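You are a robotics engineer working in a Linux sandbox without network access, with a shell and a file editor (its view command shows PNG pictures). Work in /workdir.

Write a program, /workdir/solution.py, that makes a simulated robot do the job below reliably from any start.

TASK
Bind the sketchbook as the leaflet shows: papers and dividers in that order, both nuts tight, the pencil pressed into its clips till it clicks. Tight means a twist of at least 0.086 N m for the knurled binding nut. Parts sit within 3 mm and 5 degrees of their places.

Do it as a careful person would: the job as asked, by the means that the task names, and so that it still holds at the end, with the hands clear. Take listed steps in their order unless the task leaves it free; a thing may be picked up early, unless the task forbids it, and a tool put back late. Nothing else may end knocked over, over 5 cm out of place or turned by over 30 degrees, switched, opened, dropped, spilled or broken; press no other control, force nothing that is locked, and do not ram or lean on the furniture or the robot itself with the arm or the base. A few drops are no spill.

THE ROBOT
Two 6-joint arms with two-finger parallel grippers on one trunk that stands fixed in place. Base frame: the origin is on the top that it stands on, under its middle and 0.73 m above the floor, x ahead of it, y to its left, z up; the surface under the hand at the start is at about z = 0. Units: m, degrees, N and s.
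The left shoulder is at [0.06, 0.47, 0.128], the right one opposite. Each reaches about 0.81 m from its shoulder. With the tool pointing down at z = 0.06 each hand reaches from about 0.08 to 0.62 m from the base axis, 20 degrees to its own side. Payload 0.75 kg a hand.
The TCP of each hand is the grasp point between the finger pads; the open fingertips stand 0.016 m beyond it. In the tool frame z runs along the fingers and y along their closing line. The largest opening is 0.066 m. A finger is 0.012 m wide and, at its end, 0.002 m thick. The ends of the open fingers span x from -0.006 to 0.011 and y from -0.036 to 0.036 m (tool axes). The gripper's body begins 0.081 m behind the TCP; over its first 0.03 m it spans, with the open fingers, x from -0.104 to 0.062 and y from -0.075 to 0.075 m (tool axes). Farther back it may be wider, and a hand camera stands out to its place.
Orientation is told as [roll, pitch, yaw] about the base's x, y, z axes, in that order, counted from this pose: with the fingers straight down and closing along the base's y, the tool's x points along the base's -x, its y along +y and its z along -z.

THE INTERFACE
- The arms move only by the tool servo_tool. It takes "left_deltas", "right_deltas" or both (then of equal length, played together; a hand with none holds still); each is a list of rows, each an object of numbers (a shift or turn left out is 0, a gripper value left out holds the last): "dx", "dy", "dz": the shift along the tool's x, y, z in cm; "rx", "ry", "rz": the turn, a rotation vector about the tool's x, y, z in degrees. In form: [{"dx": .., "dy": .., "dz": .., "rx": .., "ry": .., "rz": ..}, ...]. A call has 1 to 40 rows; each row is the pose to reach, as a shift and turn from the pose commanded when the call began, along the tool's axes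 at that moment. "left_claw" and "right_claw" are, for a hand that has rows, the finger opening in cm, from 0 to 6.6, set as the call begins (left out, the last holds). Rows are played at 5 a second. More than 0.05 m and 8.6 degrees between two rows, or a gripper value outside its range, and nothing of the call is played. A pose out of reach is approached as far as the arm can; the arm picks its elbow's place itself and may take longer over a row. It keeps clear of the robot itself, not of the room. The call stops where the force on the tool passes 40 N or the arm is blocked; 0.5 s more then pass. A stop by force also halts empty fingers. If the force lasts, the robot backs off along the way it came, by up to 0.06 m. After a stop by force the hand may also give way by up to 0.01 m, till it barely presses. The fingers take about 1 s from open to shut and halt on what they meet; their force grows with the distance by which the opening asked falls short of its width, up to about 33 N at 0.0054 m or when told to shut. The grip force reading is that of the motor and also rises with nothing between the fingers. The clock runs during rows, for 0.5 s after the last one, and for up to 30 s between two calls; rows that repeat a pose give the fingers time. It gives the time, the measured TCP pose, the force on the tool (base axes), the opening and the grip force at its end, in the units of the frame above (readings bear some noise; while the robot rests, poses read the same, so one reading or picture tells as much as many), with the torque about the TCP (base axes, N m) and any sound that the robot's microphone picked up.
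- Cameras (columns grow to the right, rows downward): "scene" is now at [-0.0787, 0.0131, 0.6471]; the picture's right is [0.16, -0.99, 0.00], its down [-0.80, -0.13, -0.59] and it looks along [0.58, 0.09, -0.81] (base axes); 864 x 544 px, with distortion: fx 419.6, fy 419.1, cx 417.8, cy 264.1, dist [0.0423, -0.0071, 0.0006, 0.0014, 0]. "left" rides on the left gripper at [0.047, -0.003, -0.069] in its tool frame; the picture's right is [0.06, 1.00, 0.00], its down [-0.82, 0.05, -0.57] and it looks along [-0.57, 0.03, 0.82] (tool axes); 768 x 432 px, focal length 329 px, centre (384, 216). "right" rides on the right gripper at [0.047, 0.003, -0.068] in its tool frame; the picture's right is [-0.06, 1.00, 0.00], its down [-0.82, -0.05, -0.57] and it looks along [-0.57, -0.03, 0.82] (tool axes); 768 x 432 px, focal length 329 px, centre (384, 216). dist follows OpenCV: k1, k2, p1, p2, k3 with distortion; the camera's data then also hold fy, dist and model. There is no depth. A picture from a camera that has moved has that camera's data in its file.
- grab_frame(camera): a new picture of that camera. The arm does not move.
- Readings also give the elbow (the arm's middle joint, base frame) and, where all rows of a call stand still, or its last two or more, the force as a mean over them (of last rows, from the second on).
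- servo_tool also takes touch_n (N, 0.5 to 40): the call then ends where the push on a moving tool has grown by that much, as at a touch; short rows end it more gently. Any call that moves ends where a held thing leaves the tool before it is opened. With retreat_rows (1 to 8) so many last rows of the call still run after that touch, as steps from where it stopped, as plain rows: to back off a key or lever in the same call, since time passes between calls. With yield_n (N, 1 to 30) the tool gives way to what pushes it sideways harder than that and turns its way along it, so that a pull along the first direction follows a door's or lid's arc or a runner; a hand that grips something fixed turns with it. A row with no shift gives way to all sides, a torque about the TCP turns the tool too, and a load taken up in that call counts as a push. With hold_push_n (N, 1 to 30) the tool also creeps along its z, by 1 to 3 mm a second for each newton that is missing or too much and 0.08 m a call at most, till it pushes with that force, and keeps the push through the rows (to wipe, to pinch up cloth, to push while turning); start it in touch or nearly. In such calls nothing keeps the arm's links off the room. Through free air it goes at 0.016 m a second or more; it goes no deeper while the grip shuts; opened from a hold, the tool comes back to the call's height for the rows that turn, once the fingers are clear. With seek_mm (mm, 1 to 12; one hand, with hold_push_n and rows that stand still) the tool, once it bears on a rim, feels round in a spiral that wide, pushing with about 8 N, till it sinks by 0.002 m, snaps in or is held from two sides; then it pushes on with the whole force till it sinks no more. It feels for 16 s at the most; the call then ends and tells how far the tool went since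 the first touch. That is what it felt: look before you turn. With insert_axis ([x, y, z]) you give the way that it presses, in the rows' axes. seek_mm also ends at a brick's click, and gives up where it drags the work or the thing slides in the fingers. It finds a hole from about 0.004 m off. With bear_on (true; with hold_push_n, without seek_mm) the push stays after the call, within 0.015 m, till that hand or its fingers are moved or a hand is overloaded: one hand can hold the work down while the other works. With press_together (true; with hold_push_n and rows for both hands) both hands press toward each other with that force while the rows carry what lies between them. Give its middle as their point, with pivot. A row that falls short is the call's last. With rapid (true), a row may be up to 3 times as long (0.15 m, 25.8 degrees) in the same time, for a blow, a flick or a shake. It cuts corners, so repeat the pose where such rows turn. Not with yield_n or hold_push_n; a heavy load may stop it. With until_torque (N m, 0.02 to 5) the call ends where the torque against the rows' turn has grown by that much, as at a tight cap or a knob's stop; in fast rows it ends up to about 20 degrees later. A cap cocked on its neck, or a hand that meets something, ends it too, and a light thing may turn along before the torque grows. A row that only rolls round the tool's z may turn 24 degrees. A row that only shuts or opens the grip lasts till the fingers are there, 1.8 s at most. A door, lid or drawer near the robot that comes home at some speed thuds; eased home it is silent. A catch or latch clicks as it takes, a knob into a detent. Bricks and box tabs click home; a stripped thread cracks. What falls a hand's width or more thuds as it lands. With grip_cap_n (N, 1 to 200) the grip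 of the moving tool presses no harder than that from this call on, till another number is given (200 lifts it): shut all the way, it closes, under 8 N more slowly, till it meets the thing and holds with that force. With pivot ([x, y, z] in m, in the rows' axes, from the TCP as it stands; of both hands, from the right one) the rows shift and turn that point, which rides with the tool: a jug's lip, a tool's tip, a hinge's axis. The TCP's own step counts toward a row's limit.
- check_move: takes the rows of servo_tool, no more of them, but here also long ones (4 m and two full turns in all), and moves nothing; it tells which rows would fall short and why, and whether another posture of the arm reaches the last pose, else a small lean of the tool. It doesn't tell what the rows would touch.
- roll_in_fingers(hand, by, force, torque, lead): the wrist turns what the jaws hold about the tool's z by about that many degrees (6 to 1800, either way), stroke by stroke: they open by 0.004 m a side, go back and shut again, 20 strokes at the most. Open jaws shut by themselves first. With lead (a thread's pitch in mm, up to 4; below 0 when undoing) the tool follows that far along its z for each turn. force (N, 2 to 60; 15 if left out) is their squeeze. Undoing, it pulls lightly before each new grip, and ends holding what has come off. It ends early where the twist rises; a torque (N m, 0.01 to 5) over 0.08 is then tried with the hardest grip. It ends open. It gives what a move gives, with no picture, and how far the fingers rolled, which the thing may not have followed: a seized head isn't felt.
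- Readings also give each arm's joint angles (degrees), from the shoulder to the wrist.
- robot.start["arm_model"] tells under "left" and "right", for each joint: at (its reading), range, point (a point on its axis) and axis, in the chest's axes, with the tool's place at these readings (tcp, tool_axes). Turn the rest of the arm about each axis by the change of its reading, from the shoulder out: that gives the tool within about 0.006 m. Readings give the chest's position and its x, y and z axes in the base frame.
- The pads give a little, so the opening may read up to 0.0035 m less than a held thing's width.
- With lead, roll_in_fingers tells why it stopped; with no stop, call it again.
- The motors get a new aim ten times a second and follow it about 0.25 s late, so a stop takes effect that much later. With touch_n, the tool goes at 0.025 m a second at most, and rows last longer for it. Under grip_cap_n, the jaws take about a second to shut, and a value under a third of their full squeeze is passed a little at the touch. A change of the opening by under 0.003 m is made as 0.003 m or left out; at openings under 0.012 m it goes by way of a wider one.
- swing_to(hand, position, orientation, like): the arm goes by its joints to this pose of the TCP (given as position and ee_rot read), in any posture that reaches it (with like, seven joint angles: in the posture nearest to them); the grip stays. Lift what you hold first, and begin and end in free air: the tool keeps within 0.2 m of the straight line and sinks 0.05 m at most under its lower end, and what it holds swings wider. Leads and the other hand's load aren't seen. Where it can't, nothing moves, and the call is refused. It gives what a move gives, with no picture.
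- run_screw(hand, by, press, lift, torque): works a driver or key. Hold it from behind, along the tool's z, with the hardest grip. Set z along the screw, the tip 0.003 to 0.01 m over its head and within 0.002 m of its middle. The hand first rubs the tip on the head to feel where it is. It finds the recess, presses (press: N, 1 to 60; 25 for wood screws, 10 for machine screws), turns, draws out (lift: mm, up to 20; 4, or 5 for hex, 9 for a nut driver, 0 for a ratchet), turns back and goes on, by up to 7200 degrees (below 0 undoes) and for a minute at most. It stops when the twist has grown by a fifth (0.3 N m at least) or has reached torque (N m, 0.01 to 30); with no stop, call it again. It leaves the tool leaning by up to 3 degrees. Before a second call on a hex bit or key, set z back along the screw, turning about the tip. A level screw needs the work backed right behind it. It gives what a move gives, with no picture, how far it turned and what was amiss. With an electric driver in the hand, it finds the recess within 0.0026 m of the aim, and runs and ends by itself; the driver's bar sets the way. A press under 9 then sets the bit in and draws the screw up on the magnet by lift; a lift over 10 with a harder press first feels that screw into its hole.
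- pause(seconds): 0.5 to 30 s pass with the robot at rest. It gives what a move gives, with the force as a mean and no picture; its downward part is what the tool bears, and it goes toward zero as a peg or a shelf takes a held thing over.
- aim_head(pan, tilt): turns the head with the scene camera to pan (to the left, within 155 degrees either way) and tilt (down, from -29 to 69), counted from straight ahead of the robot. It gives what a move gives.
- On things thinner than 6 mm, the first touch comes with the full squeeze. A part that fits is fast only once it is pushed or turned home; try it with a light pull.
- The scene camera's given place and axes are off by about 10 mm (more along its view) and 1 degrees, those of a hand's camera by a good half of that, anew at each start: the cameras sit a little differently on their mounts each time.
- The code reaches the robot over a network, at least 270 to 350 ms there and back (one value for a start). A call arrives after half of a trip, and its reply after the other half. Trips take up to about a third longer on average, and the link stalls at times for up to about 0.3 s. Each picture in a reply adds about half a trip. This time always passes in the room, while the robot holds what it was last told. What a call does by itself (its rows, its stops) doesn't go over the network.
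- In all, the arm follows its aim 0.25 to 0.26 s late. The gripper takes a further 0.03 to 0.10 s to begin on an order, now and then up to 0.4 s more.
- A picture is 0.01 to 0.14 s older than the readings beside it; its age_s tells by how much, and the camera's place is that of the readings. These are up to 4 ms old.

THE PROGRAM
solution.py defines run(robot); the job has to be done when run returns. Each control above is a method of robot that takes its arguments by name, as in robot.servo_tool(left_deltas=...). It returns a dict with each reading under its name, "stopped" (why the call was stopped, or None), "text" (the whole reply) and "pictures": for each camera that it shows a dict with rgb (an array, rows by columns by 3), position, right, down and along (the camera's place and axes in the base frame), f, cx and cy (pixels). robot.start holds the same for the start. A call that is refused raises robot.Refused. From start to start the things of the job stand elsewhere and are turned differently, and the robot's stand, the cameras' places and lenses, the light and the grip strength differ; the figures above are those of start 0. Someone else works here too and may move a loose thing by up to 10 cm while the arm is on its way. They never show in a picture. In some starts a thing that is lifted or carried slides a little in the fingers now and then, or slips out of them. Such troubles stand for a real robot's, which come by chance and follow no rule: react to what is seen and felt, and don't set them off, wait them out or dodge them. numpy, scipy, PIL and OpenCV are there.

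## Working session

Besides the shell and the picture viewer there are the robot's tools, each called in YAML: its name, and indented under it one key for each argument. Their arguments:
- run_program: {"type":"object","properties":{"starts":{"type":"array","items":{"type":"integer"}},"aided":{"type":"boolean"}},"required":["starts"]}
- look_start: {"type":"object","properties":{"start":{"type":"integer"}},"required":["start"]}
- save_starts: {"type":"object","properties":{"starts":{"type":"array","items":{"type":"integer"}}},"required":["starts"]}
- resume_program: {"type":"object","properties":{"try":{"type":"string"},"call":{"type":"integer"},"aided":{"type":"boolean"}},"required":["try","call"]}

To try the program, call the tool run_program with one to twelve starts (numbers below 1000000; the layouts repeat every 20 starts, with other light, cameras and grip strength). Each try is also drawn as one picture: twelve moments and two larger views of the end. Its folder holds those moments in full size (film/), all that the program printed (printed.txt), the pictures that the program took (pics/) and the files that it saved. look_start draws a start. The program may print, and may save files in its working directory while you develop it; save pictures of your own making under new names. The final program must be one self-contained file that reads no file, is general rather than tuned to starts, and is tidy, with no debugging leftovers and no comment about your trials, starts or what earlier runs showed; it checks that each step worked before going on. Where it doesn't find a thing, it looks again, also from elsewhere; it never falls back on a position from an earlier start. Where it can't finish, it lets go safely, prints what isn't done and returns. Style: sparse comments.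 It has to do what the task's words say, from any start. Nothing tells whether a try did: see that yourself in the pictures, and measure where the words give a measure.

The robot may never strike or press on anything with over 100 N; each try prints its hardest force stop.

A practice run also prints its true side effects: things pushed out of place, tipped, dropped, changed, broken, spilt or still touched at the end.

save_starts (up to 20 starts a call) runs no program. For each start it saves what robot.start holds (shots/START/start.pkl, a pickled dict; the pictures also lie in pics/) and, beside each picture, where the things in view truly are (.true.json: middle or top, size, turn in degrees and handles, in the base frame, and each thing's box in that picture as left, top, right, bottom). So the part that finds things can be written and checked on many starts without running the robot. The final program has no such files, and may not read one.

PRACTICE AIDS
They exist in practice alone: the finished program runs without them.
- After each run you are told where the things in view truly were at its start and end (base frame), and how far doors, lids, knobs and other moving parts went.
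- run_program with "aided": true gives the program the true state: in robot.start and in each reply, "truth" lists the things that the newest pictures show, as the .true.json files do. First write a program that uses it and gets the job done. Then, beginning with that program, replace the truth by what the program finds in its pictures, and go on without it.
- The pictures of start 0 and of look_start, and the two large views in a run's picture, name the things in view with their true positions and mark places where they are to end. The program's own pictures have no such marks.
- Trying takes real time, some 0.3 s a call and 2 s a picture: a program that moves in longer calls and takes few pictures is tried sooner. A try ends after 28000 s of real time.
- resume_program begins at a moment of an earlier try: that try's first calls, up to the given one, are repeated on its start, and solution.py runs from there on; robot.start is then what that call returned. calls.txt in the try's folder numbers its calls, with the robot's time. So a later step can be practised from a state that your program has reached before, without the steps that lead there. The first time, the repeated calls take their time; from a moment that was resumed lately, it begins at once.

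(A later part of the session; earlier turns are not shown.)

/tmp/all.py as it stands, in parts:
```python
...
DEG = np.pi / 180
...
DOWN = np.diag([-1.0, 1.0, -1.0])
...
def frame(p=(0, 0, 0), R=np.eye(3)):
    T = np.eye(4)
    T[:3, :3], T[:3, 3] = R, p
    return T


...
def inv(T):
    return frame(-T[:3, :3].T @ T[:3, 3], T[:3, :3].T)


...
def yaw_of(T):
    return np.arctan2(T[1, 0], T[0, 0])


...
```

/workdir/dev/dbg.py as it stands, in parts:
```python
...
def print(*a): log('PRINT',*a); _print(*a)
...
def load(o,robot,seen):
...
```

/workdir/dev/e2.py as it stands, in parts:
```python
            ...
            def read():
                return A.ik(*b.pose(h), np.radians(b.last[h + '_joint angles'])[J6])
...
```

View /workdir/v/b.png

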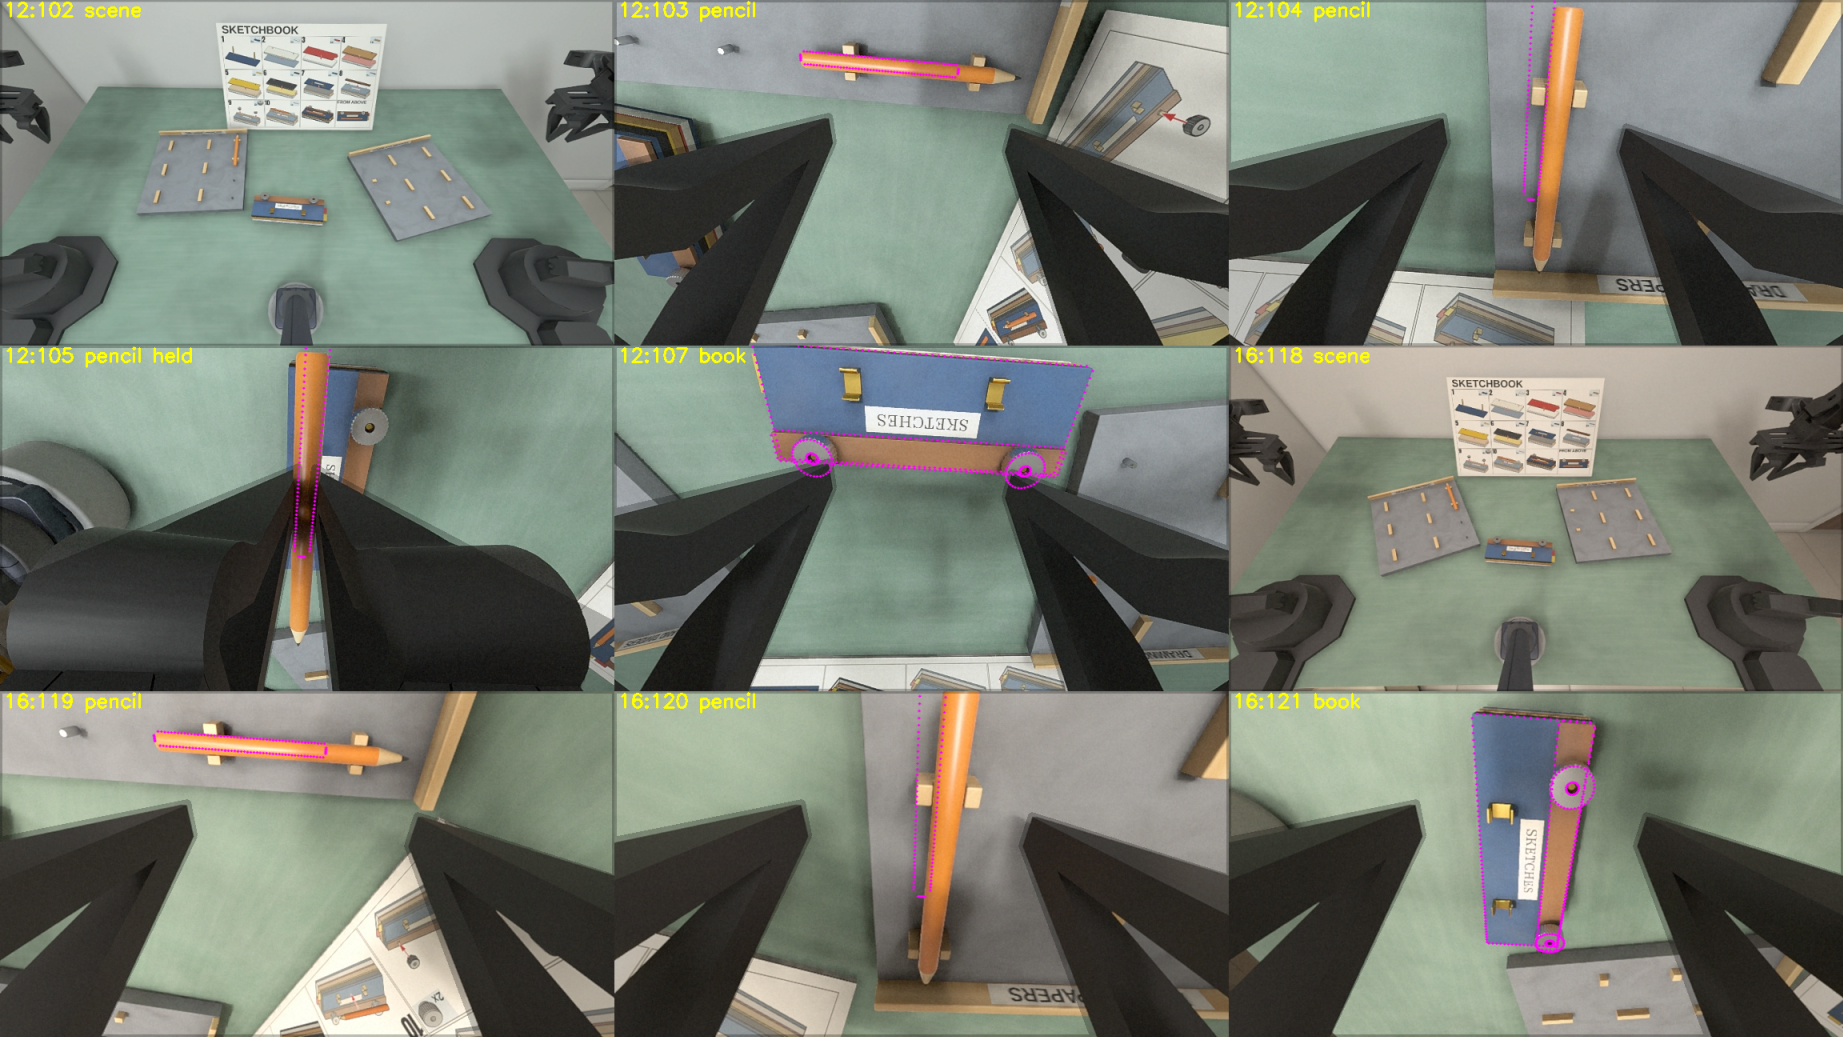

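View /workdir/v/a.png

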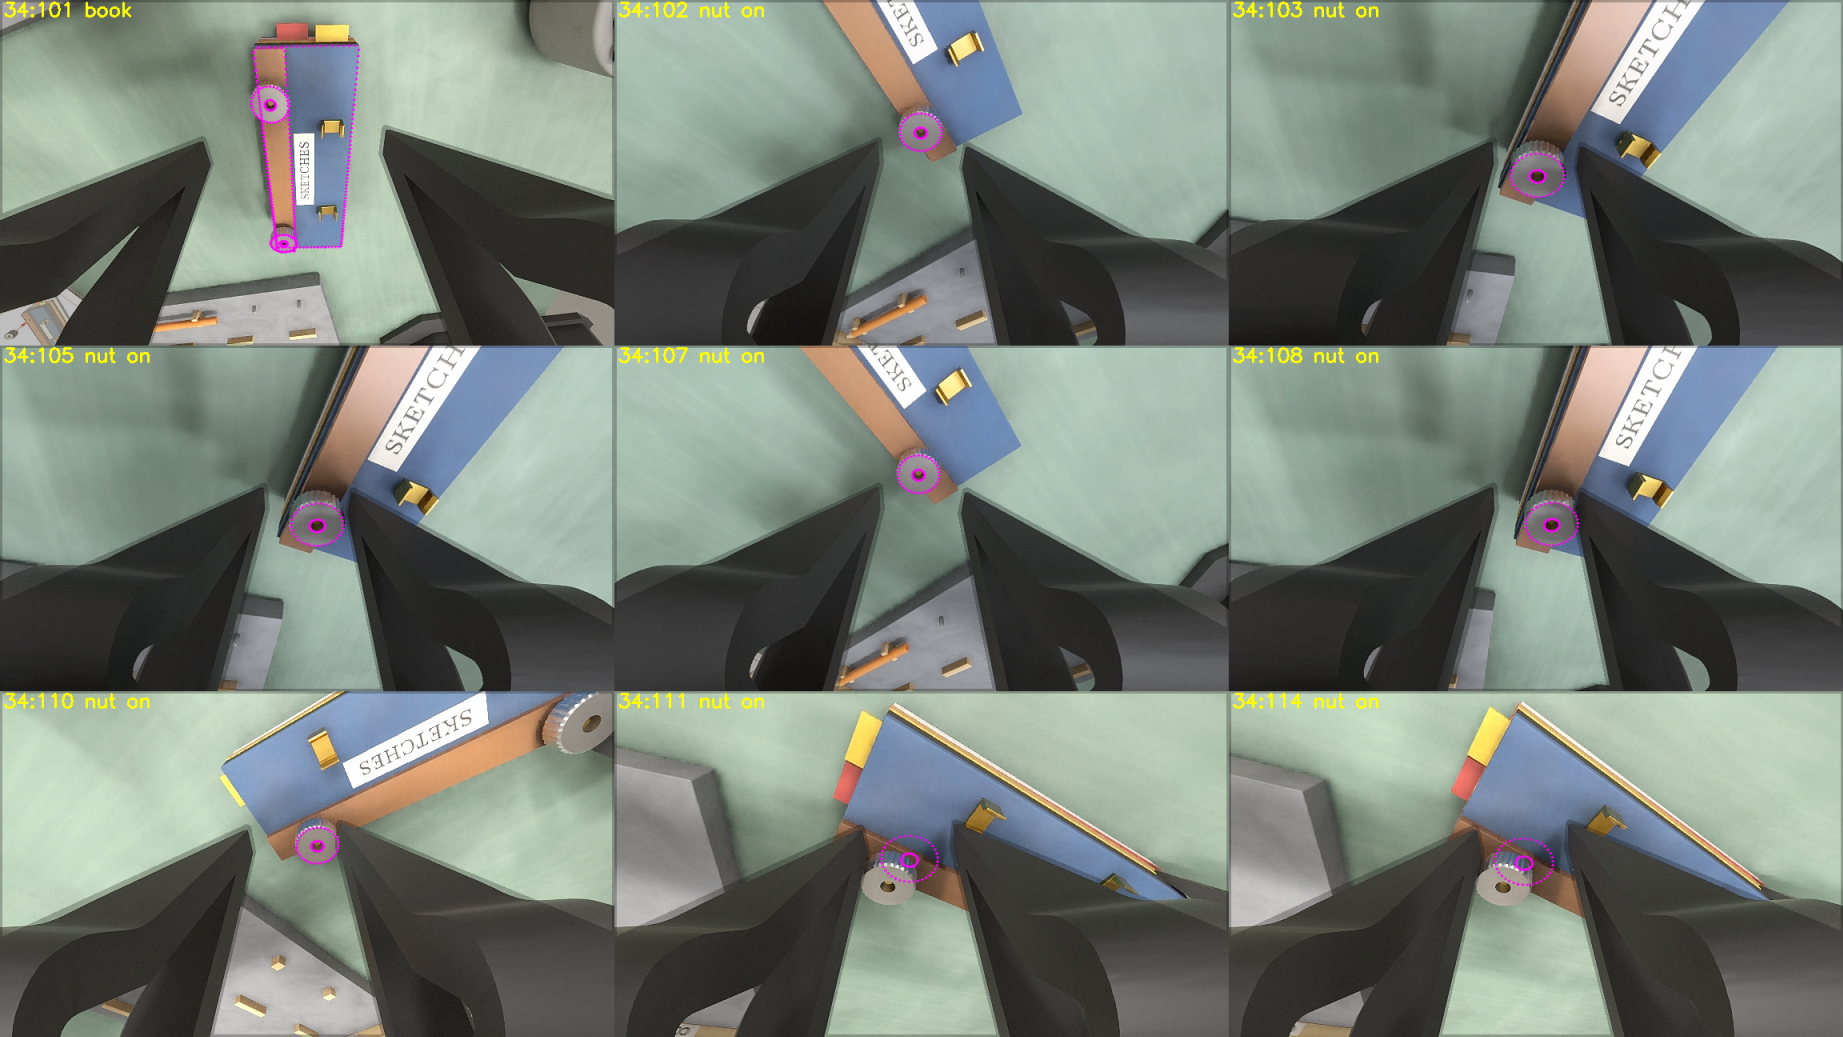

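```bash
cd /workdir && cat dev/tr.py; cat > dev/tr2.py <<'E'
exec(open('/workdir/dev/lib.py').read())
tr=pickle.load(open('/workdir/runs/%s/trace.pkl'%sys.argv[1],'rb'))
for d in tr:
    if float(sys.argv[2])<=d['t']<=float(sys.argv[3]):
        print('%6.1f'%d['t'],d['side'][0],len(d['aims']),'tool',d['tool'][:3,3]*1e3,'yaw %.0f'%(yaw_of(d['tool']@inv(frame(R=DOWN)))/DEG),'q',d['q']/DEG,'lead',(d['aims'][-1]-d['q'])/DEG,'F',d['F'])
E
python dev/tr2.py 040_start34 1160 1216
```

```text
exec(open('/workdir/dev/lib.py').read())
run=sys.argv[1]; side=sys.argv[2]; t0,t1=float(sys.argv[3]),float(sys.argv[4])
f=lambda v:' '.join('%5.2f'%x for x in v/DEG)
for x in pickle.load(open(run+'/trace.pkl','rb')):
    if x['side']==side and t0<=x['t']<=t1:
        a=x['aims'][-1]
        print('%3.0f %2d'%(x['t'],len(x['aims'])),'|da',f((a-x['a0'])[[0,1,2,4]]),'|dq',f((x['q']-x['q0'])[[0,1,2,4]]),'|lead',f((a-x['q'])[[0,1,2,4]]),'|sl',f(x['slack'][:,1]),f(x['slack'][:,2]),'z %.1f'%(x['tool'][2,3]*1e3))
1162.2 l 18 tool [186.38 132.91 117.8 ] yaw -96 q [ 69.49   3.73 107.44  -1.65  68.35 -22.26] lead [ 0.06 -1.76 -0.74  0.02  0.26 -0.45] F [2.6, -5.9, -4.5]
1164.1 l 5 tool [186.59 132.02 118.2 ] yaw -96 q [ 69.52   3.72 107.37  -1.66  68.2  -22.52] lead [-0.04 -0.95 -0.25  0.08  0.18  0.18] F [2.9, -7.8, 1.6]
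1174.6 l 29 tool [178.83 157.79 103.91] yaw 79 q [ 57.52 -11.42 133.31  29.92  39.53 119.87] lead [-0.21 -1.74  0.13  0.36  0.01  0.35] F [5.4, -10.8, -0.1]
1177.9 l 12 tool [178.86 157.62  35.82] yaw 80 q [ 57.24  -1.56 139.55  46.4   27.   100.42] lead [ 0.18 -0.1   0.08 -0.68 -0.15  1.02] F [1.5, -1.0, 7.1]
1185.3 r 33 tool [168.88 -54.59  95.53] yaw -35 q [ 76.07  18.14  91.25  -1.49  68.68 110.03] lead [-0.81 -0.93 -0.94  0.58  0.57  0.86] F [-2.8, -11.2, -0.3]
1187.8 r 8 tool [166.51  24.25  94.01] yaw -35 q [ 78.66  33.03  67.27  -1.59  77.65 112.61] lead [-0.93 -0.72 -1.71  0.68  1.17  0.9 ] F [-4.2, -22.0, -4.2]
1189.6 r 5 tool [159.45  25.49  90.78] yaw -34 q [ 79.63  33.06  67.83  -2.04  77.   112.39] lead [-0.81 -2.16 -1.04  0.33  1.02  0.63] F [3.7, 17.8, 2.2]
1192.8 r 8 tool [169.92  25.49  64.24] yaw -32 q [ 78.58  34.71  70.18  -2.33  72.83 109.55] lead [-0.91 -0.72 -0.46  0.06  0.51  1.07] F [0.2, 5.1, 7.0]
1194.1 r 2 tool [171.53  24.95  64.11] yaw -32 q [ 78.58  34.66  70.29  -2.83  72.74 110.47] lead [-1.1  -2.05 -1.41  0.38  0.54  0.9 ] F [0.6, -0.3, -4.1]
1195.4 r 2 tool [171.53  27.08  66.39] yaw -32 q [ 78.4   34.66  69.83  -2.21  72.76 110.22] lead [-1.02 -2.09 -1.25  0.47  0.44  0.65] F [-3.2, -10.2, -5.7]
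1196.6 r 2 tool [173.33  26.53  67.77] yaw -32 q [ 78.42  34.63  69.63  -2.81  73.1  109.97] lead [-0.98 -2.06 -0.35  0.48  0.13  0.66] F [-1.1, -8.0, -3.0]
1197.8 r 2 tool [172.43  27.16  67.89] yaw -32 q [ 78.41  34.71  69.45  -2.49  73.19 110.19] lead [-1.03 -2.18 -0.38  0.75  0.36  0.91] F [-0.9, -0.9, -2.9]
1199.1 r 2 tool [173.86  26.22  64.95] yaw -32 q [ 78.46  34.67  70.13  -3.1   72.46 110.42] lead [-0.92 -2.05 -0.01  0.49  0.16  0.94] F [3.5, 13.8, 4.0]
1200.3 r 2 tool [171.24  26.78  64.78] yaw -32 q [ 78.44  34.6   70.25  -2.24  72.31 110.19] lead [-1.06 -2.04 -0.68  0.5   0.61  0.64] F [-1.4, -4.0, -3.3]
1201.5 r 2 tool [173.75  26.93  65.04] yaw -32 q [ 78.35  34.63  70.17  -2.73  72.21 110.12] lead [-0.9  -2.12 -0.48  0.37  0.55  0.96] F [1.5, 12.8, 0.4]
1202.8 r 2 tool [172.43  25.96  63.38] yaw -33 q [ 78.37  34.63  70.49  -2.45  72.12 110.48] lead [-0.99 -2.1  -0.2   0.72  0.55  0.9 ] F [2.6, 8.6, 0.1]
1205.0 r 7 tool [165.36  26.9   59.41] yaw -31 q [ 79.33  35.05  70.54  -2.91  72.12 109.98] lead [-0.8  -0.89 -0.6   0.34  0.47  0.91] F [-1.3, -6.2, 3.0]
1206.9 r 5 tool [157.04  29.14  59.58] yaw 21 q [80.52 35.13 70.39 -3.5  72.2  58.97] lead [-1.02 -2.17 -0.41  0.47  0.38  0.03] F [0.1, 0.6, -1.8]
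1208.7 l 5 tool [178.39 159.37  33.01] yaw 79 q [ 57.06  -1.17 139.67  46.44  27.2   99.89] lead [ 0.15 -1.11 -0.45  0.06 -0.15  0.48] F [-4.5, 2.7, 0.3]
1210.8 r 4 tool [154.42  29.84  59.85] yaw 22 q [81.01 35.15 70.3  -4.   72.28 58.62] lead [-0.61 -0.62 -1.43  0.52  0.91  0.34] F [0.3, -11.1, 1.8]
1214.8 r 13 tool [146.6   31.48  60.12] yaw -84 q [ 82.13  35.13  70.32  -4.65  72.21 165.96] lead [-0.95 -2.07 -0.58  0.52  0.53  1.04] F [1.8, 8.6, 0.5]
```

```bash
cd /workdir && python dev/tr2.py 040_start34 1000 1062; ls runs/040_start34/film; for s in 12 13 15 16 17 27 28 30 31 34 38 39; do echo $s $(grep ' free ' runs/040_start$s/log.txt | head -1); done
```

```text
1000.0 r 5 tool [190.3   16.3  117.73] yaw 81 q [75.55 31.66 65.02 -0.86 81.15 -6.76] lead [ 0.35 -0.7  -1.19 -0.32  0.65 -0.02] F [-5.2, -22.0, -5.3]
1001.9 r 5 tool [190.09  16.52 117.74] yaw 81 q [75.45 31.64 65.05 -0.54 81.07 -6.9 ] lead [ 0.26 -1.94 -0.46 -0.36  0.41  0.26] F [1.4, 8.5, 1.0]
1013.4 r 36 tool [177.14  -7.34 103.95] yaw -101 q [ 75.27  10.69 105.91   3.62  32.06 172.42] lead [ 0.13 -2.44 -0.03 -0.32 -0.07  0.56] F [3.5, 15.0, -0.4]
1016.7 r 12 tool [179.43  -4.73  38.13] yaw -102 q [ 75.03  17.77 110.08   6.07  20.78 169.78] lead [ 0.38 -0.83  0.84 -0.88 -0.99  0.59] F [1.2, 2.6, 6.2]
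1022.1 l 23 tool [228.93 201.36  94.46] yaw 45 q [ 57.77  -1.79 119.12  -1.43  62.41 106.18] lead [ 0.68 -0.24 -0.53 -0.21  0.02  0.77] F [-5.9, 10.8, -0.3]
1024.4 l 7 tool [226.73 120.21  94.24] yaw 44 q [ 64.57  10.41 103.33  -1.66  66.15 112.98] lead [ 0.1  -0.45 -0.37  0.02  0.11  0.19] F [-4.8, 13.4, -1.7]
1026.2 l 5 tool [226.82 120.01  94.54] yaw 44 q [ 64.57  10.43 103.24  -1.65  66.22 112.98] lead [-0.01 -1.18 -0.16  0.07 -0.   -0.05] F [-1.7, 2.3, -1.9]
1029.3 l 8 tool [227.28 119.92  67.09] yaw 44 q [ 64.5   12.8  105.65  -1.64  61.61 112.53] lead [-0.16 -0.18  0.46 -0.1  -0.55 -0.02] F [0.6, -2.1, 6.3]
1030.5 l 2 tool [227.36 120.01  62.86] yaw 44 q [ 64.47  12.78 106.59  -1.6   60.02 112.71] lead [ 0.03 -1.15  0.37  0.03 -0.46  0.22] F [3.5, -8.8, 2.2]
1032.7 l 7 tool [227.06 120.49  59.88] yaw 44 q [ 64.43  13.25 106.55  -1.49  60.09 112.62] lead [ 0.03 -0.21 -0.16 -0.04 -0.08  0.03] F [-2.9, 6.4, 1.9]
1034.5 l 5 tool [227.07 120.59  59.78] yaw 98 q [ 64.42  13.23 106.61  -1.49  60.01 166.51] lead [ 0.01 -1.14 -0.25  0.07  0.07  0.49] F [2.3, -5.8, -1.5]
1036.4 r 5 tool [177.84  -6.25  34.92] yaw -102 q [ 74.93  17.98 110.35   7.53  20.79 168.48] lead [ 0.27 -1.83 -0.74 -1.57  0.29  1.46] F [-3.5, -9.0, 0.1]
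1038.6 l 4 tool [225.39 123.69  58.86] yaw 99 q [ 64.45  12.74 107.52  -1.5   59.59 166.96] lead [-0.07 -1.95 -0.16  0.08  0.02 -0.36] F [7.9, -14.7, -1.7]
1042.4 l 13 tool [225.39 122.57  59.38] yaw -9 q [ 64.37  12.72 107.45  -1.17  59.48  59.52] lead [ 0.07 -1.13 -0.12 -0.27  0.1  -0.52] F [2.7, -6.4, 0.9]
1044.9 l 7 tool [226.01 123.07  59.38] yaw 98 q [ 64.25  12.63 107.58  -1.16  59.29 166.3 ] lead [ 0.12 -1.06 -0.33  0.06  0.17  0.7 ] F [5.7, -11.1, 0.9]
1047.0 l 4 tool [223.63 127.27  59.26] yaw 99 q [ 64.29  11.8  108.82  -1.14  58.79 166.64] lead [ 0.06 -1.85 -0.17  0.06  0.06 -0.08] F [6.2, -14.6, -0.9]
1050.7 l 13 tool [224.94 126.16  60.37] yaw -8 q [ 64.14  11.72 108.7   -1.03  58.61  60.12] lead [ 0.14 -1.05 -0.07 -0.05  0.17 -1.12] F [1.6, -3.1, -0.4]
1053.5 l 7 tool [225.05 126.06  60.47] yaw 99 q [ 64.12  11.69 108.72  -1.01  58.51 166.5 ] lead [ 0.02 -1.1  -0.22  0.04  0.09  0.5 ] F [1.1, -3.7, 0.2]
1056.0 l 5 tool [222.38 130.08  59.24] yaw 99 q [ 64.26  10.96 110.05  -1.11  57.8  166.91] lead [ 0.26 -2.06  0.18  0.05 -0.03  0.15] F [7.1, -13.6, -1.3]
1060.6 l 13 tool [226.71 129.08  60.61] yaw -8 q [ 63.88  10.82 109.97  -1.4   57.22  59.35] lead [ 0.38 -0.97 -0.12  0.36  0.57 -0.35] F [-0.1, 1.1, 0.1]
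00_0s.png
01_52s.png
02_112s.png
03_151s.png
04_243s.png
05_358s.png
06_544s.png
07_711s.png
08_884s.png
09_1039s.png
10_1291s.png
11_1585s.png
12 9 0.2m #1 free [220.0 15.0 0.00] 31.04
13 8 0.1m #1 free [220.0 57.5 0.00] 31.04
15 9 0.1m #1 free [220.0 35.0 0.00] 31.04
16 9 0.1m #1 free [220.0 15.0 0.00] 31.44
17 9 0.1m #1 free [215.0 55.0 0.00] 30.72
27 8 0.1m #1 free [160.0 -32.5 0.00] 30.09
28 9 0.1m #1 free [160.0 15.0 0.00] 19.10
30 9 0.1m #1 free [195.0 40.0 0.00] 30.09
31 9 0.2m #1 free [220.0 15.0 0.00] 33.11
34 9 0.2m #1 free [202.5 57.5 0.00] 30.72
38 9 0.2m #1 free [220.0 15.0 0.00] 47.75
39 9 0.2m #1 free [220.0 10.00 0.00] 31.04
```

```bash
cd /workdir && for s in 12 13 16 30 31; do echo == $s; sed -n '/MARK fitting the right/,/MARK tightening the right/p' runs/040_start$s/log.txt | grep -v 'nut on' | cut -c1-120 | sed 's/\[\]//' | awk '/off/{o=$0; sub(/.*off/,"",o); next} /spun/{print $0, "off", o; next} {print}'; done
```

```text
== 12
 669 13.6m #77 MARK fitting the right nut call 333
 674 13.7m #78 book 0.72 0.84 [2.24 1.55 0.30 0.18 -0.11 -1.85] [0.10 -0.01 -0.32 -0.01 -0.64 -3.01]
 704 14.7m #80     spun 0.08 19.40 [252.2 67.4 60.8]  off  [-0.64 1.60 -0.95]
 714 15.7m #81     spun 0.14 19.70 [252.2 68.8 60.5]  off  [0.10 -0.75 0.79]
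 725 16.6m #82     spun 0.12 19.20 [252.3 69.1 60.1]  off  [0.65 -0.58 0.82]
 735 17.6m #83     spun 0.15 19.40 [252.3 69.0 59.7]  off  [0.54 0.41 1.22]
 747 18.6m #84     spun 0.17 19.70 [251.4 71.8 59.6]  off  [-0.68 0.82 1.81]
 758 19.5m #85     spun 0.11 19.40 [252.8 70.8 61.3]  off  [0.76 -0.86 1.85]
 764 19.7m #85 MARK running the left nut down call 368
 776 19.9m #86 book 0.70 0.75 [-1.65 5.01 -0.07 0.47 -1.11 -1.25] [0.01 0.26 -0.44 0.31 -0.57 1.14]
 800 20.4m #88     spun 0.10 19.40 [243.1 -41.1 60.6]  off  [-1.98 1.49 0.29]
 813 20.9m #89     spun 0.17 19.70 [240.6 -45.2 61.1]  off  [-1.02 -1.04 1.10]
 824 21.4m #90     spun 0.11 19.40 [240.9 -42.9 60.8]  off  [-0.47 2.27 1.22]
 835 22.0m #91     spun 0.16 19.40 [241.0 -42.9 60.3]  off  [-0.95 -0.31 0.91]
 847 22.5m #92     spun 0.06 19.40 [239.7 -45.0 60.4]  off  [-1.10 -1.01 1.11]
 857 23.1m #93     spun 0.14 19.70 [239.9 -46.1 60.1]  off  [-0.76 0.52 0.62]
 863 23.3m #93 MARK running the right nut down call 403
 868 23.3m #94 book 0.72 0.85 [-1.45 -3.14 -0.46 0.42 -0.29 -2.15] [0.01 0.26 -0.44 0.31 -0.57 1.14]
 882 23.5m #94   holder [0.51 0.35 2.21 0.24 -0.04 -0.21]
 909 25.4m #96     spun 0.23 19.70 [252.4 67.4 59.1]  off  [-2.22 1.95 -0.61]
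 918 27.5m #97     spun 0.26 19.40 [250.2 69.5 58.7]  off  [-1.63 3.16 -0.01]
 926 28.3m #97 MARK tightening the left nut call 430
 945 28.5m #98 book 0.70 0.85 [-1.05 2.60 -0.59 0.01 -0.15 0.77] [0.10 -0.01 -0.32 -0.01 -0.64 -3.01]
 959 28.6m #98   holder [0.82 0.58 2.04 -0.27 -0.19 0.22]
 989 31.1m #100     spun 0.15 19.40 [243.6 -45.5 59.5]  off  [0.86 2.05 2.47]
 996 32.9m #101     spun 0.19 19.40 [243.6 -45.9 59.8]  off  [-0.56 1.01 -0.34]
1005 33.4m #101 MARK tightening the right nut call 458
== 13
 763 16.8m #87 MARK fitting the right nut call 400
 768 16.9m #88 book 0.73 0.85 [-0.12 -0.48 -1.03 -0.38 -0.50 -0.05] [0.08 0.38 -0.43 -0.36 0.76 -0.11]
 793 17.8m #90     spun 0.11 19.60 [223.1 119.0 60.1]  off  [-1.88 1.19 0.18]
 803 18.8m #91     spun 0.08 19.60 [223.6 118.7 59.9]  off  [-0.72 0.67 0.98]
 815 19.8m #92     spun 0.08 19.60 [222.5 119.9 60.7]  off  [-0.89 1.03 1.78]
 825 20.8m #93     spun 0.09 19.60 [222.9 119.8 60.0]  off  [-0.34 0.77 0.46]
 837 21.9m #94     spun 0.16 19.90 [222.0 121.1 60.6]  off  [-0.86 1.29 1.36]
 848 22.8m #95     spun 0.12 19.60 [222.2 120.5 59.5]  off  [-0.19 0.37 0.95]
 854 23.0m #95 MARK running the left nut down call 433
 865 23.2m #96 book 0.73 0.81 [-3.08 5.28 -0.85 0.68 -0.14 0.20] [-0.21 0.02 -0.36 -3.08 -2.55 -4.05]
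 891 23.9m #98     spun 0.16 19.60 [222.8 9.39 60.6]  off  [1.03 -1.84 0.08]
 895 24.2m #99 PRINT running the right nut down: the nut is not between the fingers
 917 24.5m #100 book 0.65 0.83 [5.54 -38.6 -2.23 0.17 -0.46 1.05] [-0.21 0.02 -0.36 -3.08 -2.55 -4.05]
 940 25.2m #102     spun 0.12 19.60 [223.5 -28.7 60.5]  off  [1.35 -0.18 0.23]
 950 25.7m #103     spun 0.13 19.60 [223.5 -28.6 59.3]  off  [0.12 0.12 1.51]
 961 26.3m #104     spun 0.16 19.60 [222.4 -27.5 61.4]  off  [0.04 0.47 3.55]
 972 26.9m #105     spun 0.11 19.90 [221.9 -28.7 61.4]  off  [-0.21 -0.56 2.06]
 982 27.4m #106     spun 0.03 19.60 [221.5 -29.2 58.6]  off  [-0.04 0.12 1.33]
 987 27.5m #106 MARK running the right nut down call 488
 991 27.5m #107 book 0.68 0.64 [-4.65 -0.94 -1.15 0.84 0.56 -1.44] [-0.21 0.02 -0.36 -3.08 -2.55 -4.05]
1006 27.7m #107   holder [0.48 -0.24 -1.05 -0.01 -0.19 -0.19]
1031 29.8m #109     spun 0.17 19.60 [226.2 82.4 59.3]  off  [-3.59 -0.17 0.16]
1040 32.4m #110     spun 0.21 19.60 [226.8 84.7 59.4]  off  [-2.46 2.81 -0.05]
1048 33.0m #110 MARK tightening the left nut call 514
1066 33.2m #111 book 0.70 0.73 [-0.75 -0.77 -1.83 -0.42 0.18 0.39] [0.08 0.38 -0.43 -0.36 0.76 -0.11]
1080 33.3m #111   holder [0.10 0.54 -0.59 0.07 -0.02 0.24]
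1108 35.2m #113     spun 0.08 19.90 [223.5 -28.2 59.8]  off  [2.14 0.00 -0.26]
1116 37.1m #114     spun 0.12 19.90 [221.1 -25.4 60.3]  off  [-1.61 2.23 -0.59]
1125 39.5m #115     spun 0.15 19.60 [223.1 -27.7 58.1]  off  [1.54 -0.89 -1.51]
1131 41.1m #116     spun 0.14 19.90 [221.9 -27.1 58.7]  off  [-0.40 0.63 1.10]
1138 42.7m #117     spun 0.15 19.60 [221.4 -26.4 59.2]  off  [0.10 -0.13 0.42]
1146 44.6m #118     spun 0.16 19.90 [223.1 -27.0 59.8]  off  [1.68 -0.79 -0.28]
1154 46.5m #118 MARK tightening the right nut call 556
== 16
 779 16.6m #91 MARK fitting the right nut call 386
 784 16.7m #92 book 0.72 0.78 [0.22 2.40 1.16 0.47 -0.48 -1.87] [0.74 0.30 -0.45 -2.50 2.00 0.04]
 806 17.5m #94     spun 0.12 19.40 [231.0 60.2 60.3]  off  [-1.15 0.31 0.27]
 816 18.5m #95     spun 0.04 19.40 [230.9 60.6 59.9]  off  [-0.42 0.59 0.87]
 828 19.3m #96     spun 0.15 19.40 [230.1 62.0 62.6]  off  [-0.95 0.56 3.14]
 838 20.3m #97     spun 0.13 19.60 [229.8 62.7 62.0]  off  [-0.14 0.36 -1.18]
 848 21.1m #98     spun 0.06 19.60 [230.1 63.9 59.9]  off  [-0.31 0.34 0.58]
 860 22.0m #99     spun 0.12 19.40 [230.6 65.5 62.3]  off  [-0.77 0.24 2.67]
 865 22.1m #99 MARK running the left nut down call 419
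 876 22.2m #100 book 0.70 0.81 [-3.97 7.00 -0.98 0.18 -0.41 -3.90] [-0.28 -0.13 0.44 -1.91 -1.08 0.85]
 911 23.0m #102     spun 0.12 19.60 [219.8 -46.0 61.3]  off  [-1.91 -1.60 1.03]
 921 23.8m #103     spun 0.13 19.80 [220.3 -46.1 60.7]  off  [-0.64 -0.79 0.52]
 933 24.7m #104     spun 0.14 19.40 [218.0 -50.9 60.5]  off  [-1.33 -0.74 1.01]
 946 25.7m #105     spun 0.16 19.40 [219.4 -49.9 60.6]  off  [-0.55 2.19 1.36]
 958 26.6m #106     spun 0.13 19.40 [219.6 -52.5 61.3]  off  [-1.35 0.19 1.06]
 968 27.5m #107     spun 0.19 19.60 [220.3 -53.8 60.8]  off  [-0.64 1.34 0.25]
 974 27.7m #107 MARK running the right nut down call 461
 979 27.7m #108 book 0.72 0.82 [2.55 -7.18 -0.44 0.21 -0.49 -1.07] [-0.28 -0.13 0.44 -1.91 -1.08 0.85]
 993 27.8m #108   holder [-0.15 0.19 -1.20 0.09 -0.11 -0.19]
1020 29.9m #110     spun 0.19 19.60 [233.3 59.3 60.7]  off  [-1.85 0.11 0.88]
1028 32.8m #111     spun 0.11 19.80 [234.0 59.7 61.1]  off  [-0.82 1.70 -1.37]
1037 35.1m #112     spun 0.15 19.80 [235.1 60.3 60.4]  off  [-1.14 1.80 -1.91]
1045 35.7m #112 MARK tightening the left nut call 491
1064 35.9m #113 book 0.70 0.82 [1.24 0.04 -0.29 -0.05 -0.91 1.37] [0.74 0.30 -0.45 -2.50 2.00 0.04]
1078 36.0m #113   holder [0.37 0.99 -0.02 0.14 0.07 0.37]
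1105 37.9m #115     spun 0.06 19.60 [226.0 -52.5 59.4]  off  [0.38 0.92 0.58]
1114 40.2m #116     spun 0.23 19.40 [227.6 -52.9 59.2]  off  [2.81 0.98 0.08]
1122 42.5m #117     spun 0.33 19.60 [227.0 -51.6 59.4]  off  [1.99 1.58 0.19]
1130 43.4m #117 MARK tightening the right nut call 522
== 30
 808 16.0m #96 MARK fitting the right nut call 421
 813 16.1m #97 book 0.72 0.77 [-0.13 -0.51 0.55 0.24 -0.05 -1.47] [0.27 -0.17 0.11 -2.11 1.14 1.60]
 838 16.8m #99     spun 0.17 19.70 [203.3 88.4 61.4]  off  [-0.39 2.04 0.35]
 848 17.7m #100     spun 0.13 19.40 [203.4 88.6 60.8]  off  [-0.60 0.03 0.34]
 858 18.5m #101     spun 0.14 19.50 [203.6 89.5 60.2]  off  [-0.27 0.18 0.83]
 870 19.3m #102     spun 0.08 19.70 [203.9 91.5 61.5]  off  [-0.84 0.32 1.44]
 880 20.2m #103     spun 0.04 19.70 [203.9 92.5 60.4]  off  [0.43 -1.11 0.34]
 893 21.0m #104     spun 0.01 19.80 [204.3 92.5 60.0]  off  [0.38 -0.85 1.44]
 899 21.2m #104 MARK running the left nut down call 454
 910 21.3m #105 book 0.71 0.85 [-1.49 2.66 0.68 0.46 -0.52 -1.51] [0.19 0.29 -0.76 -1.15 0.26 -0.50]
 937 21.8m #107     spun 0.11 19.70 [194.3 -22.3 61.0]  off  [1.33 -1.85 0.20]
 947 22.3m #108     spun 0.12 19.50 [193.9 -23.4 59.7]  off  [0.30 -0.37 0.91]
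 958 22.8m #109     spun 0.10 19.80 [193.1 -26.1 60.0]  off  [0.26 -0.82 2.03]
 968 23.3m #110     spun 0.11 19.50 [192.8 -26.1 59.0]  off  [0.27 0.27 1.43]
 980 23.8m #111     spun 0.13 19.50 [191.4 -28.0 61.2]  off  [0.52 -0.32 2.75]
 990 24.3m #112     spun 0.07 19.50 [190.8 -29.1 60.0]  off  [0.54 0.54 0.34]
 995 24.5m #112 MARK running the right nut down call 490
1000 24.5m #113 book 0.73 0.67 [-0.84 -3.15 -0.76 -1.13 0.63 -2.49] [0.19 0.29 -0.76 -1.15 0.26 -0.50]
1014 24.7m #113   holder [0.91 -1.25 -1.30 -0.04 0.05 -0.16]
1041 26.6m #115     spun 0.21 19.50 [204.5 85.7 61.5]  off  [-3.75 2.65 -0.49]
1049 29.3m #116     spun 0.25 19.70 [204.7 87.9 61.0]  off  [-2.13 2.97 -2.05]
1058 30.0m #116 MARK tightening the left nut call 517
1075 30.2m #117 book 0.70 0.81 [-1.37 0.38 -0.64 0.09 0.24 1.03] [0.27 -0.17 0.11 -2.11 1.14 1.60]
1089 30.3m #117   holder [-0.03 -0.06 0.83 0.10 0.27 0.25]
1116 32.6m #119     spun 0.09 19.70 [189.7 -26.8 58.4]  off  [0.14 1.84 0.40]
1125 34.6m #120     spun 0.21 19.70 [189.5 -25.2 59.0]  off  [2.36 1.51 1.00]
1134 36.5m #121     spun 0.18 19.70 [189.7 -25.4 61.2]  off  [1.88 -0.93 0.50]
1142 37.0m #121 MARK tightening the right nut call 549
== 31
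 723 13.7m #87 MARK fitting the right nut call 351
 728 13.7m #88 book 0.77 0.81 [1.57 0.17 1.11 0.51 -0.38 -0.80] [-0.85 0.17 0.12 -4.14 -1.56 -0.47]
 756 14.7m #90     spun 0.18 19.40 [259.7 100.9 61.3]  off  [0.10 1.88 -0.64]
 767 15.6m #91     spun 0.10 19.40 [258.9 101.6 62.6]  off  [0.13 -0.02 2.25]
 776 16.4m #92     spun 0.12 19.40 [258.5 101.6 60.1]  off  [0.22 0.31 0.50]
 788 17.3m #93     spun 0.14 19.70 [257.5 103.1 61.3]  off  [-0.22 0.62 1.88]
 798 18.1m #94     spun 0.14 19.40 [257.1 103.3 59.4]  off  [0.34 0.00 1.39]
 809 19.0m #95     spun 0.13 19.40 [255.9 103.8 62.1]  off  [-0.42 0.12 3.37]
 814 19.1m #95 MARK running the left nut down call 387
 826 19.2m #96 book 0.70 0.86 [-11.4 2.76 -0.37 0.17 -0.24 -6.62] [0.09 0.02 0.52 -2.32 -0.72 4.34]
 850 19.9m #98     spun 0.16 19.70 [245.4 -9.01 62.3]  off  [-0.92 0.82 1.40]
 860 20.5m #99     spun 0.06 19.40 [245.3 -8.72 61.1]  off  [-0.60 -0.66 -0.08]
 870 21.2m #100     spun 0.04 19.70 [245.3 -8.22 60.3]  off  [-0.77 -1.14 0.61]
 881 21.9m #101     spun 0.12 19.40 [244.3 -10.8 60.1]  off  [-1.17 -1.06 2.50]
 893 22.6m #102     spun 0.15 19.40 [244.0 -9.77 61.1]  off  [-0.11 0.39 4.01]
 904 23.4m #103     spun 0.15 19.40 [244.0 -9.47 61.3]  off  [-0.41 -0.16 2.34]
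 909 23.5m #103 MARK running the right nut down call 422
 914 23.6m #104 book 0.73 0.78 [-0.59 -1.26 1.07 -0.08 -0.67 -1.56] [0.09 0.02 0.52 -2.32 -0.72 4.34]
 928 23.7m #104   holder [0.98 0.07 1.42 -0.08 0.13 -0.39]
 954 26.1m #106     spun 0.11 19.40 [256.0 105.0 59.6]  off  [-1.71 1.48 0.96]
 963 28.4m #107     spun 0.32 19.40 [255.9 106.7 59.4]  off  [-1.33 1.77 -0.20]
 970 30.3m #108     spun 0.23 19.40 [255.6 105.7 60.1]  off  [-0.48 1.03 -0.15]
 978 31.9m #108 MARK tightening the left nut call 451
 996 32.1m #109 book 0.75 0.76 [2.14 -6.71 0.93 0.59 -0.02 0.50] [-0.85 0.17 0.12 -4.14 -1.56 -0.47]
1010 32.3m #109   holder [0.75 -0.31 -0.01 0.03 0.06 0.37]
1038 34.3m #111     spun 0.17 19.40 [248.0 -22.7 59.4]  off  [-0.93 1.80 0.24]
1047 36.4m #112     spun 0.18 19.40 [249.2 -20.9 59.2]  off  [1.17 1.43 -0.07]
1056 37.0m #112 MARK tightening the right nut call 479
```

```bash
cd /workdir && ls runs | head -60 | tr '\n' ' '; grep -il 'roll_in' runs/*/calls.txt; grep -h -i 'twist\|rolled' runs/*/log.txt runs/*/printed.txt | cut -c1-400 | head -30
```

```text
002_start0 003_start0 004_start0 005_start1 005_start2 005_start4 005_start9 006_start2 007_start2 008_start2 009_start2 010_start2 011_start2 012_start2 012_start7 013_start1 013_start10 013_start14 013_start18 013_start19 013_start5 013_start7 013_start8 014_start2 014_start3 015_start2 016_start2 017_start2 018_start2 019_start2 020_start2 021_start2 022_start2 023_start2 024_start2 025_start2 026_start2 027_start2 028_start1 028_start2 029_start1 030_start1 031_start1 032_start1 033_start1 034_start1 035_start1 036_start1 037_start1 038_start1 039_start11 039_start6 040_start12 040_start13 040_start15 040_start16 040_start17 040_start27 040_start28 040_start30 runs/015_start2/calls.txt
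runs/016_start2/calls.txt
runs/027_start2/calls.txt
runs/032_start1/calls.txt
runs/034_start1/calls.txt
 590 #5 ['time_s: 590.2', 'left_position: [0.2451, 0.0885, 0.0629]', 'left_ee_rot: [3.1, -3.1, 149.1]', 'left_force: [-2.9, 2.8, -0.4]', 'left_torque: [-0.06, -0.17, 0.01]', 'left_opening: 0.02', 'left_grasp_force: 15.4', 'left_joint angles: [62.1, 19.6, 0.0, 95.9, 4.6, 65.7, -150.7]', 'left_elbow: [0.133, 0.3319, 0.3911]', 'fingers rolled: 192.0', 'strokes: 5', 'stopped: the arm has no room for t
 681 #6 ['time_s: 680.8', 'left_position: [0.2395, 0.0836, 0.0529]', 'left_ee_rot: [2.3, -2.0, 139.6]', 'left_force: [0.6, -1.0, 0.8]', 'left_mean force: [0.33, -1.6, 1.63]', 'left_torque: [0.21, 0.1, 0.0]', 'left_opening: 0.0656', 'left_grasp_force: 0.1', 'left_joint angles: [63.7, 20.7, 0.0, 96.1, 3.2, 64.2, -158.1]', 'left_elbow: [0.1319, 0.3251, 0.3881]', 'fingers rolled: 192.0', 'strokes: 4']
 700 #7 ['time_s: 699.5', 'left_position: [0.2419, 0.0827, 0.0534]', 'left_ee_rot: [0.3, -2.6, -169.4]', 'left_force: [-0.6, 4.0, 2.2]', 'left_mean force: [-1.08, 2.35, 2.26]', 'left_torque: [-0.26, -0.05, 0.0]', 'left_opening: 0.0', 'left_grasp_force: 12.2', 'left_joint angles: [63.6, 20.6, 0.0, 96.1, 2.9, 63.7, -107.1]', 'left_elbow: [0.1319, 0.3251, 0.3881]', 'fingers rolled: 0.0', 'strokes: 0'
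 639 #17     twist 0.06 -132.68 [6.00 -11.0 16.3] [0.37 0.10 -0.05] 60.47
 641 #17     twist 0.03 -135.84 [4.30 -9.10 15.5] [0.21 0.06 0.01] 59.96
 643 #17     twist 0.06 -138.63 [4.10 -8.60 15.6] [0.11 0.02 -0.02] 59.66
 645 #17     twist 0.06 -141.64 [3.50 -7.20 14.3] [-0.08 -0.10 0.05] 59.67
 665 #18     twist 0.06 -132.64 [1.60 -3.70 13.7] [0.02 -0.04 0.00] 59.48
 667 #18     twist 0.05 -135.69 [4.20 -9.20 15.9] [0.23 0.04 -0.04] 59.16
 669 #18     twist 0.06 -138.68 [1.30 -3.30 14.4] [-0.03 -0.09 0.04] 58.86
 671 #18     twist 0.06 -141.63 [3.60 -8.50 15.1] [0.14 0.03 -0.03] 58.78
 694 #19     twist 0.06 -132.67 [5.00 -9.60 14.3] [-0.07 -0.07 0.06] 59.87
 696 #19     twist 0.08 -135.54 [3.90 -4.60 14.6] [0.04 -0.01 0.06] 59.58
 698 #19     twist 0.05 -138.68 [4.00 -6.30 14.8] [0.14 0.08 0.01] 59.28
 700 #19     twist 0.03 -141.84 [2.60 -5.70 13.7] [-0.18 -0.13 0.03] 58.97
 723 #20     twist 0.07 -132.58 [2.30 -5.00 14.3] [0.10 0.00 0.00] 60.41
 725 #20     twist 0.04 -135.80 [2.30 -7.30 15.6] [0.27 0.08 0.02] 60.21
 727 #20     twist 0.02 -138.91 [4.20 -8.60 14.4] [0.14 -0.04 0.00] 60.01
 729 #20     twist 0.03 -141.81 [5.40 -10.9 16.1] [0.34 0.18 -0.02] 59.70
 750 #21     twist 0.02 -132.90 [2.10 -5.10 16.1] [0.27 0.09 0.01] 60.81
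 752 #21     twist 0.05 -135.72 [5.00 -10.8 17.2] [0.36 0.15 -0.02] 59.92
 754 #21     twist 0.01 -138.92 [4.70 -10.3 14.8] [0.37 0.10 -0.02] 59.51
 756 #21     twist 0.01 -141.97 [1.90 -5.40 14.8] [0.10 -0.02 -0.01] 59.32
 778 #22     twist 0.07 -132.60 [1.80 -1.50 13.5] [-0.19 -0.14 0.00] 61.19
 780 #22     twist 0.06 -135.68 [3.20 -6.60 15.6] [0.26 0.08 0.01] 60.89
 782 #22     twist 0.05 -138.71 [2.60 -4.00 15.1] [0.17 0.03 0.01] 60.79
 784 #22     twist 0.05 -141.72 [0.80 -3.70 14.6] [-0.01 -0.04 0.05] 60.49
 804 #23     twist 0.06 -132.63 [3.60 -7.50 15.8] [0.21 0.05 -0.03] 58.95
 806 #23     twist 0.06 -135.66 [3.40 -4.60 16.0] [0.23 0.04 0.02] 58.84
 808 #23     twist 0.08 -138.56 [1.90 -3.40 14.7] [0.08 -0.06 0.05] 58.54
```

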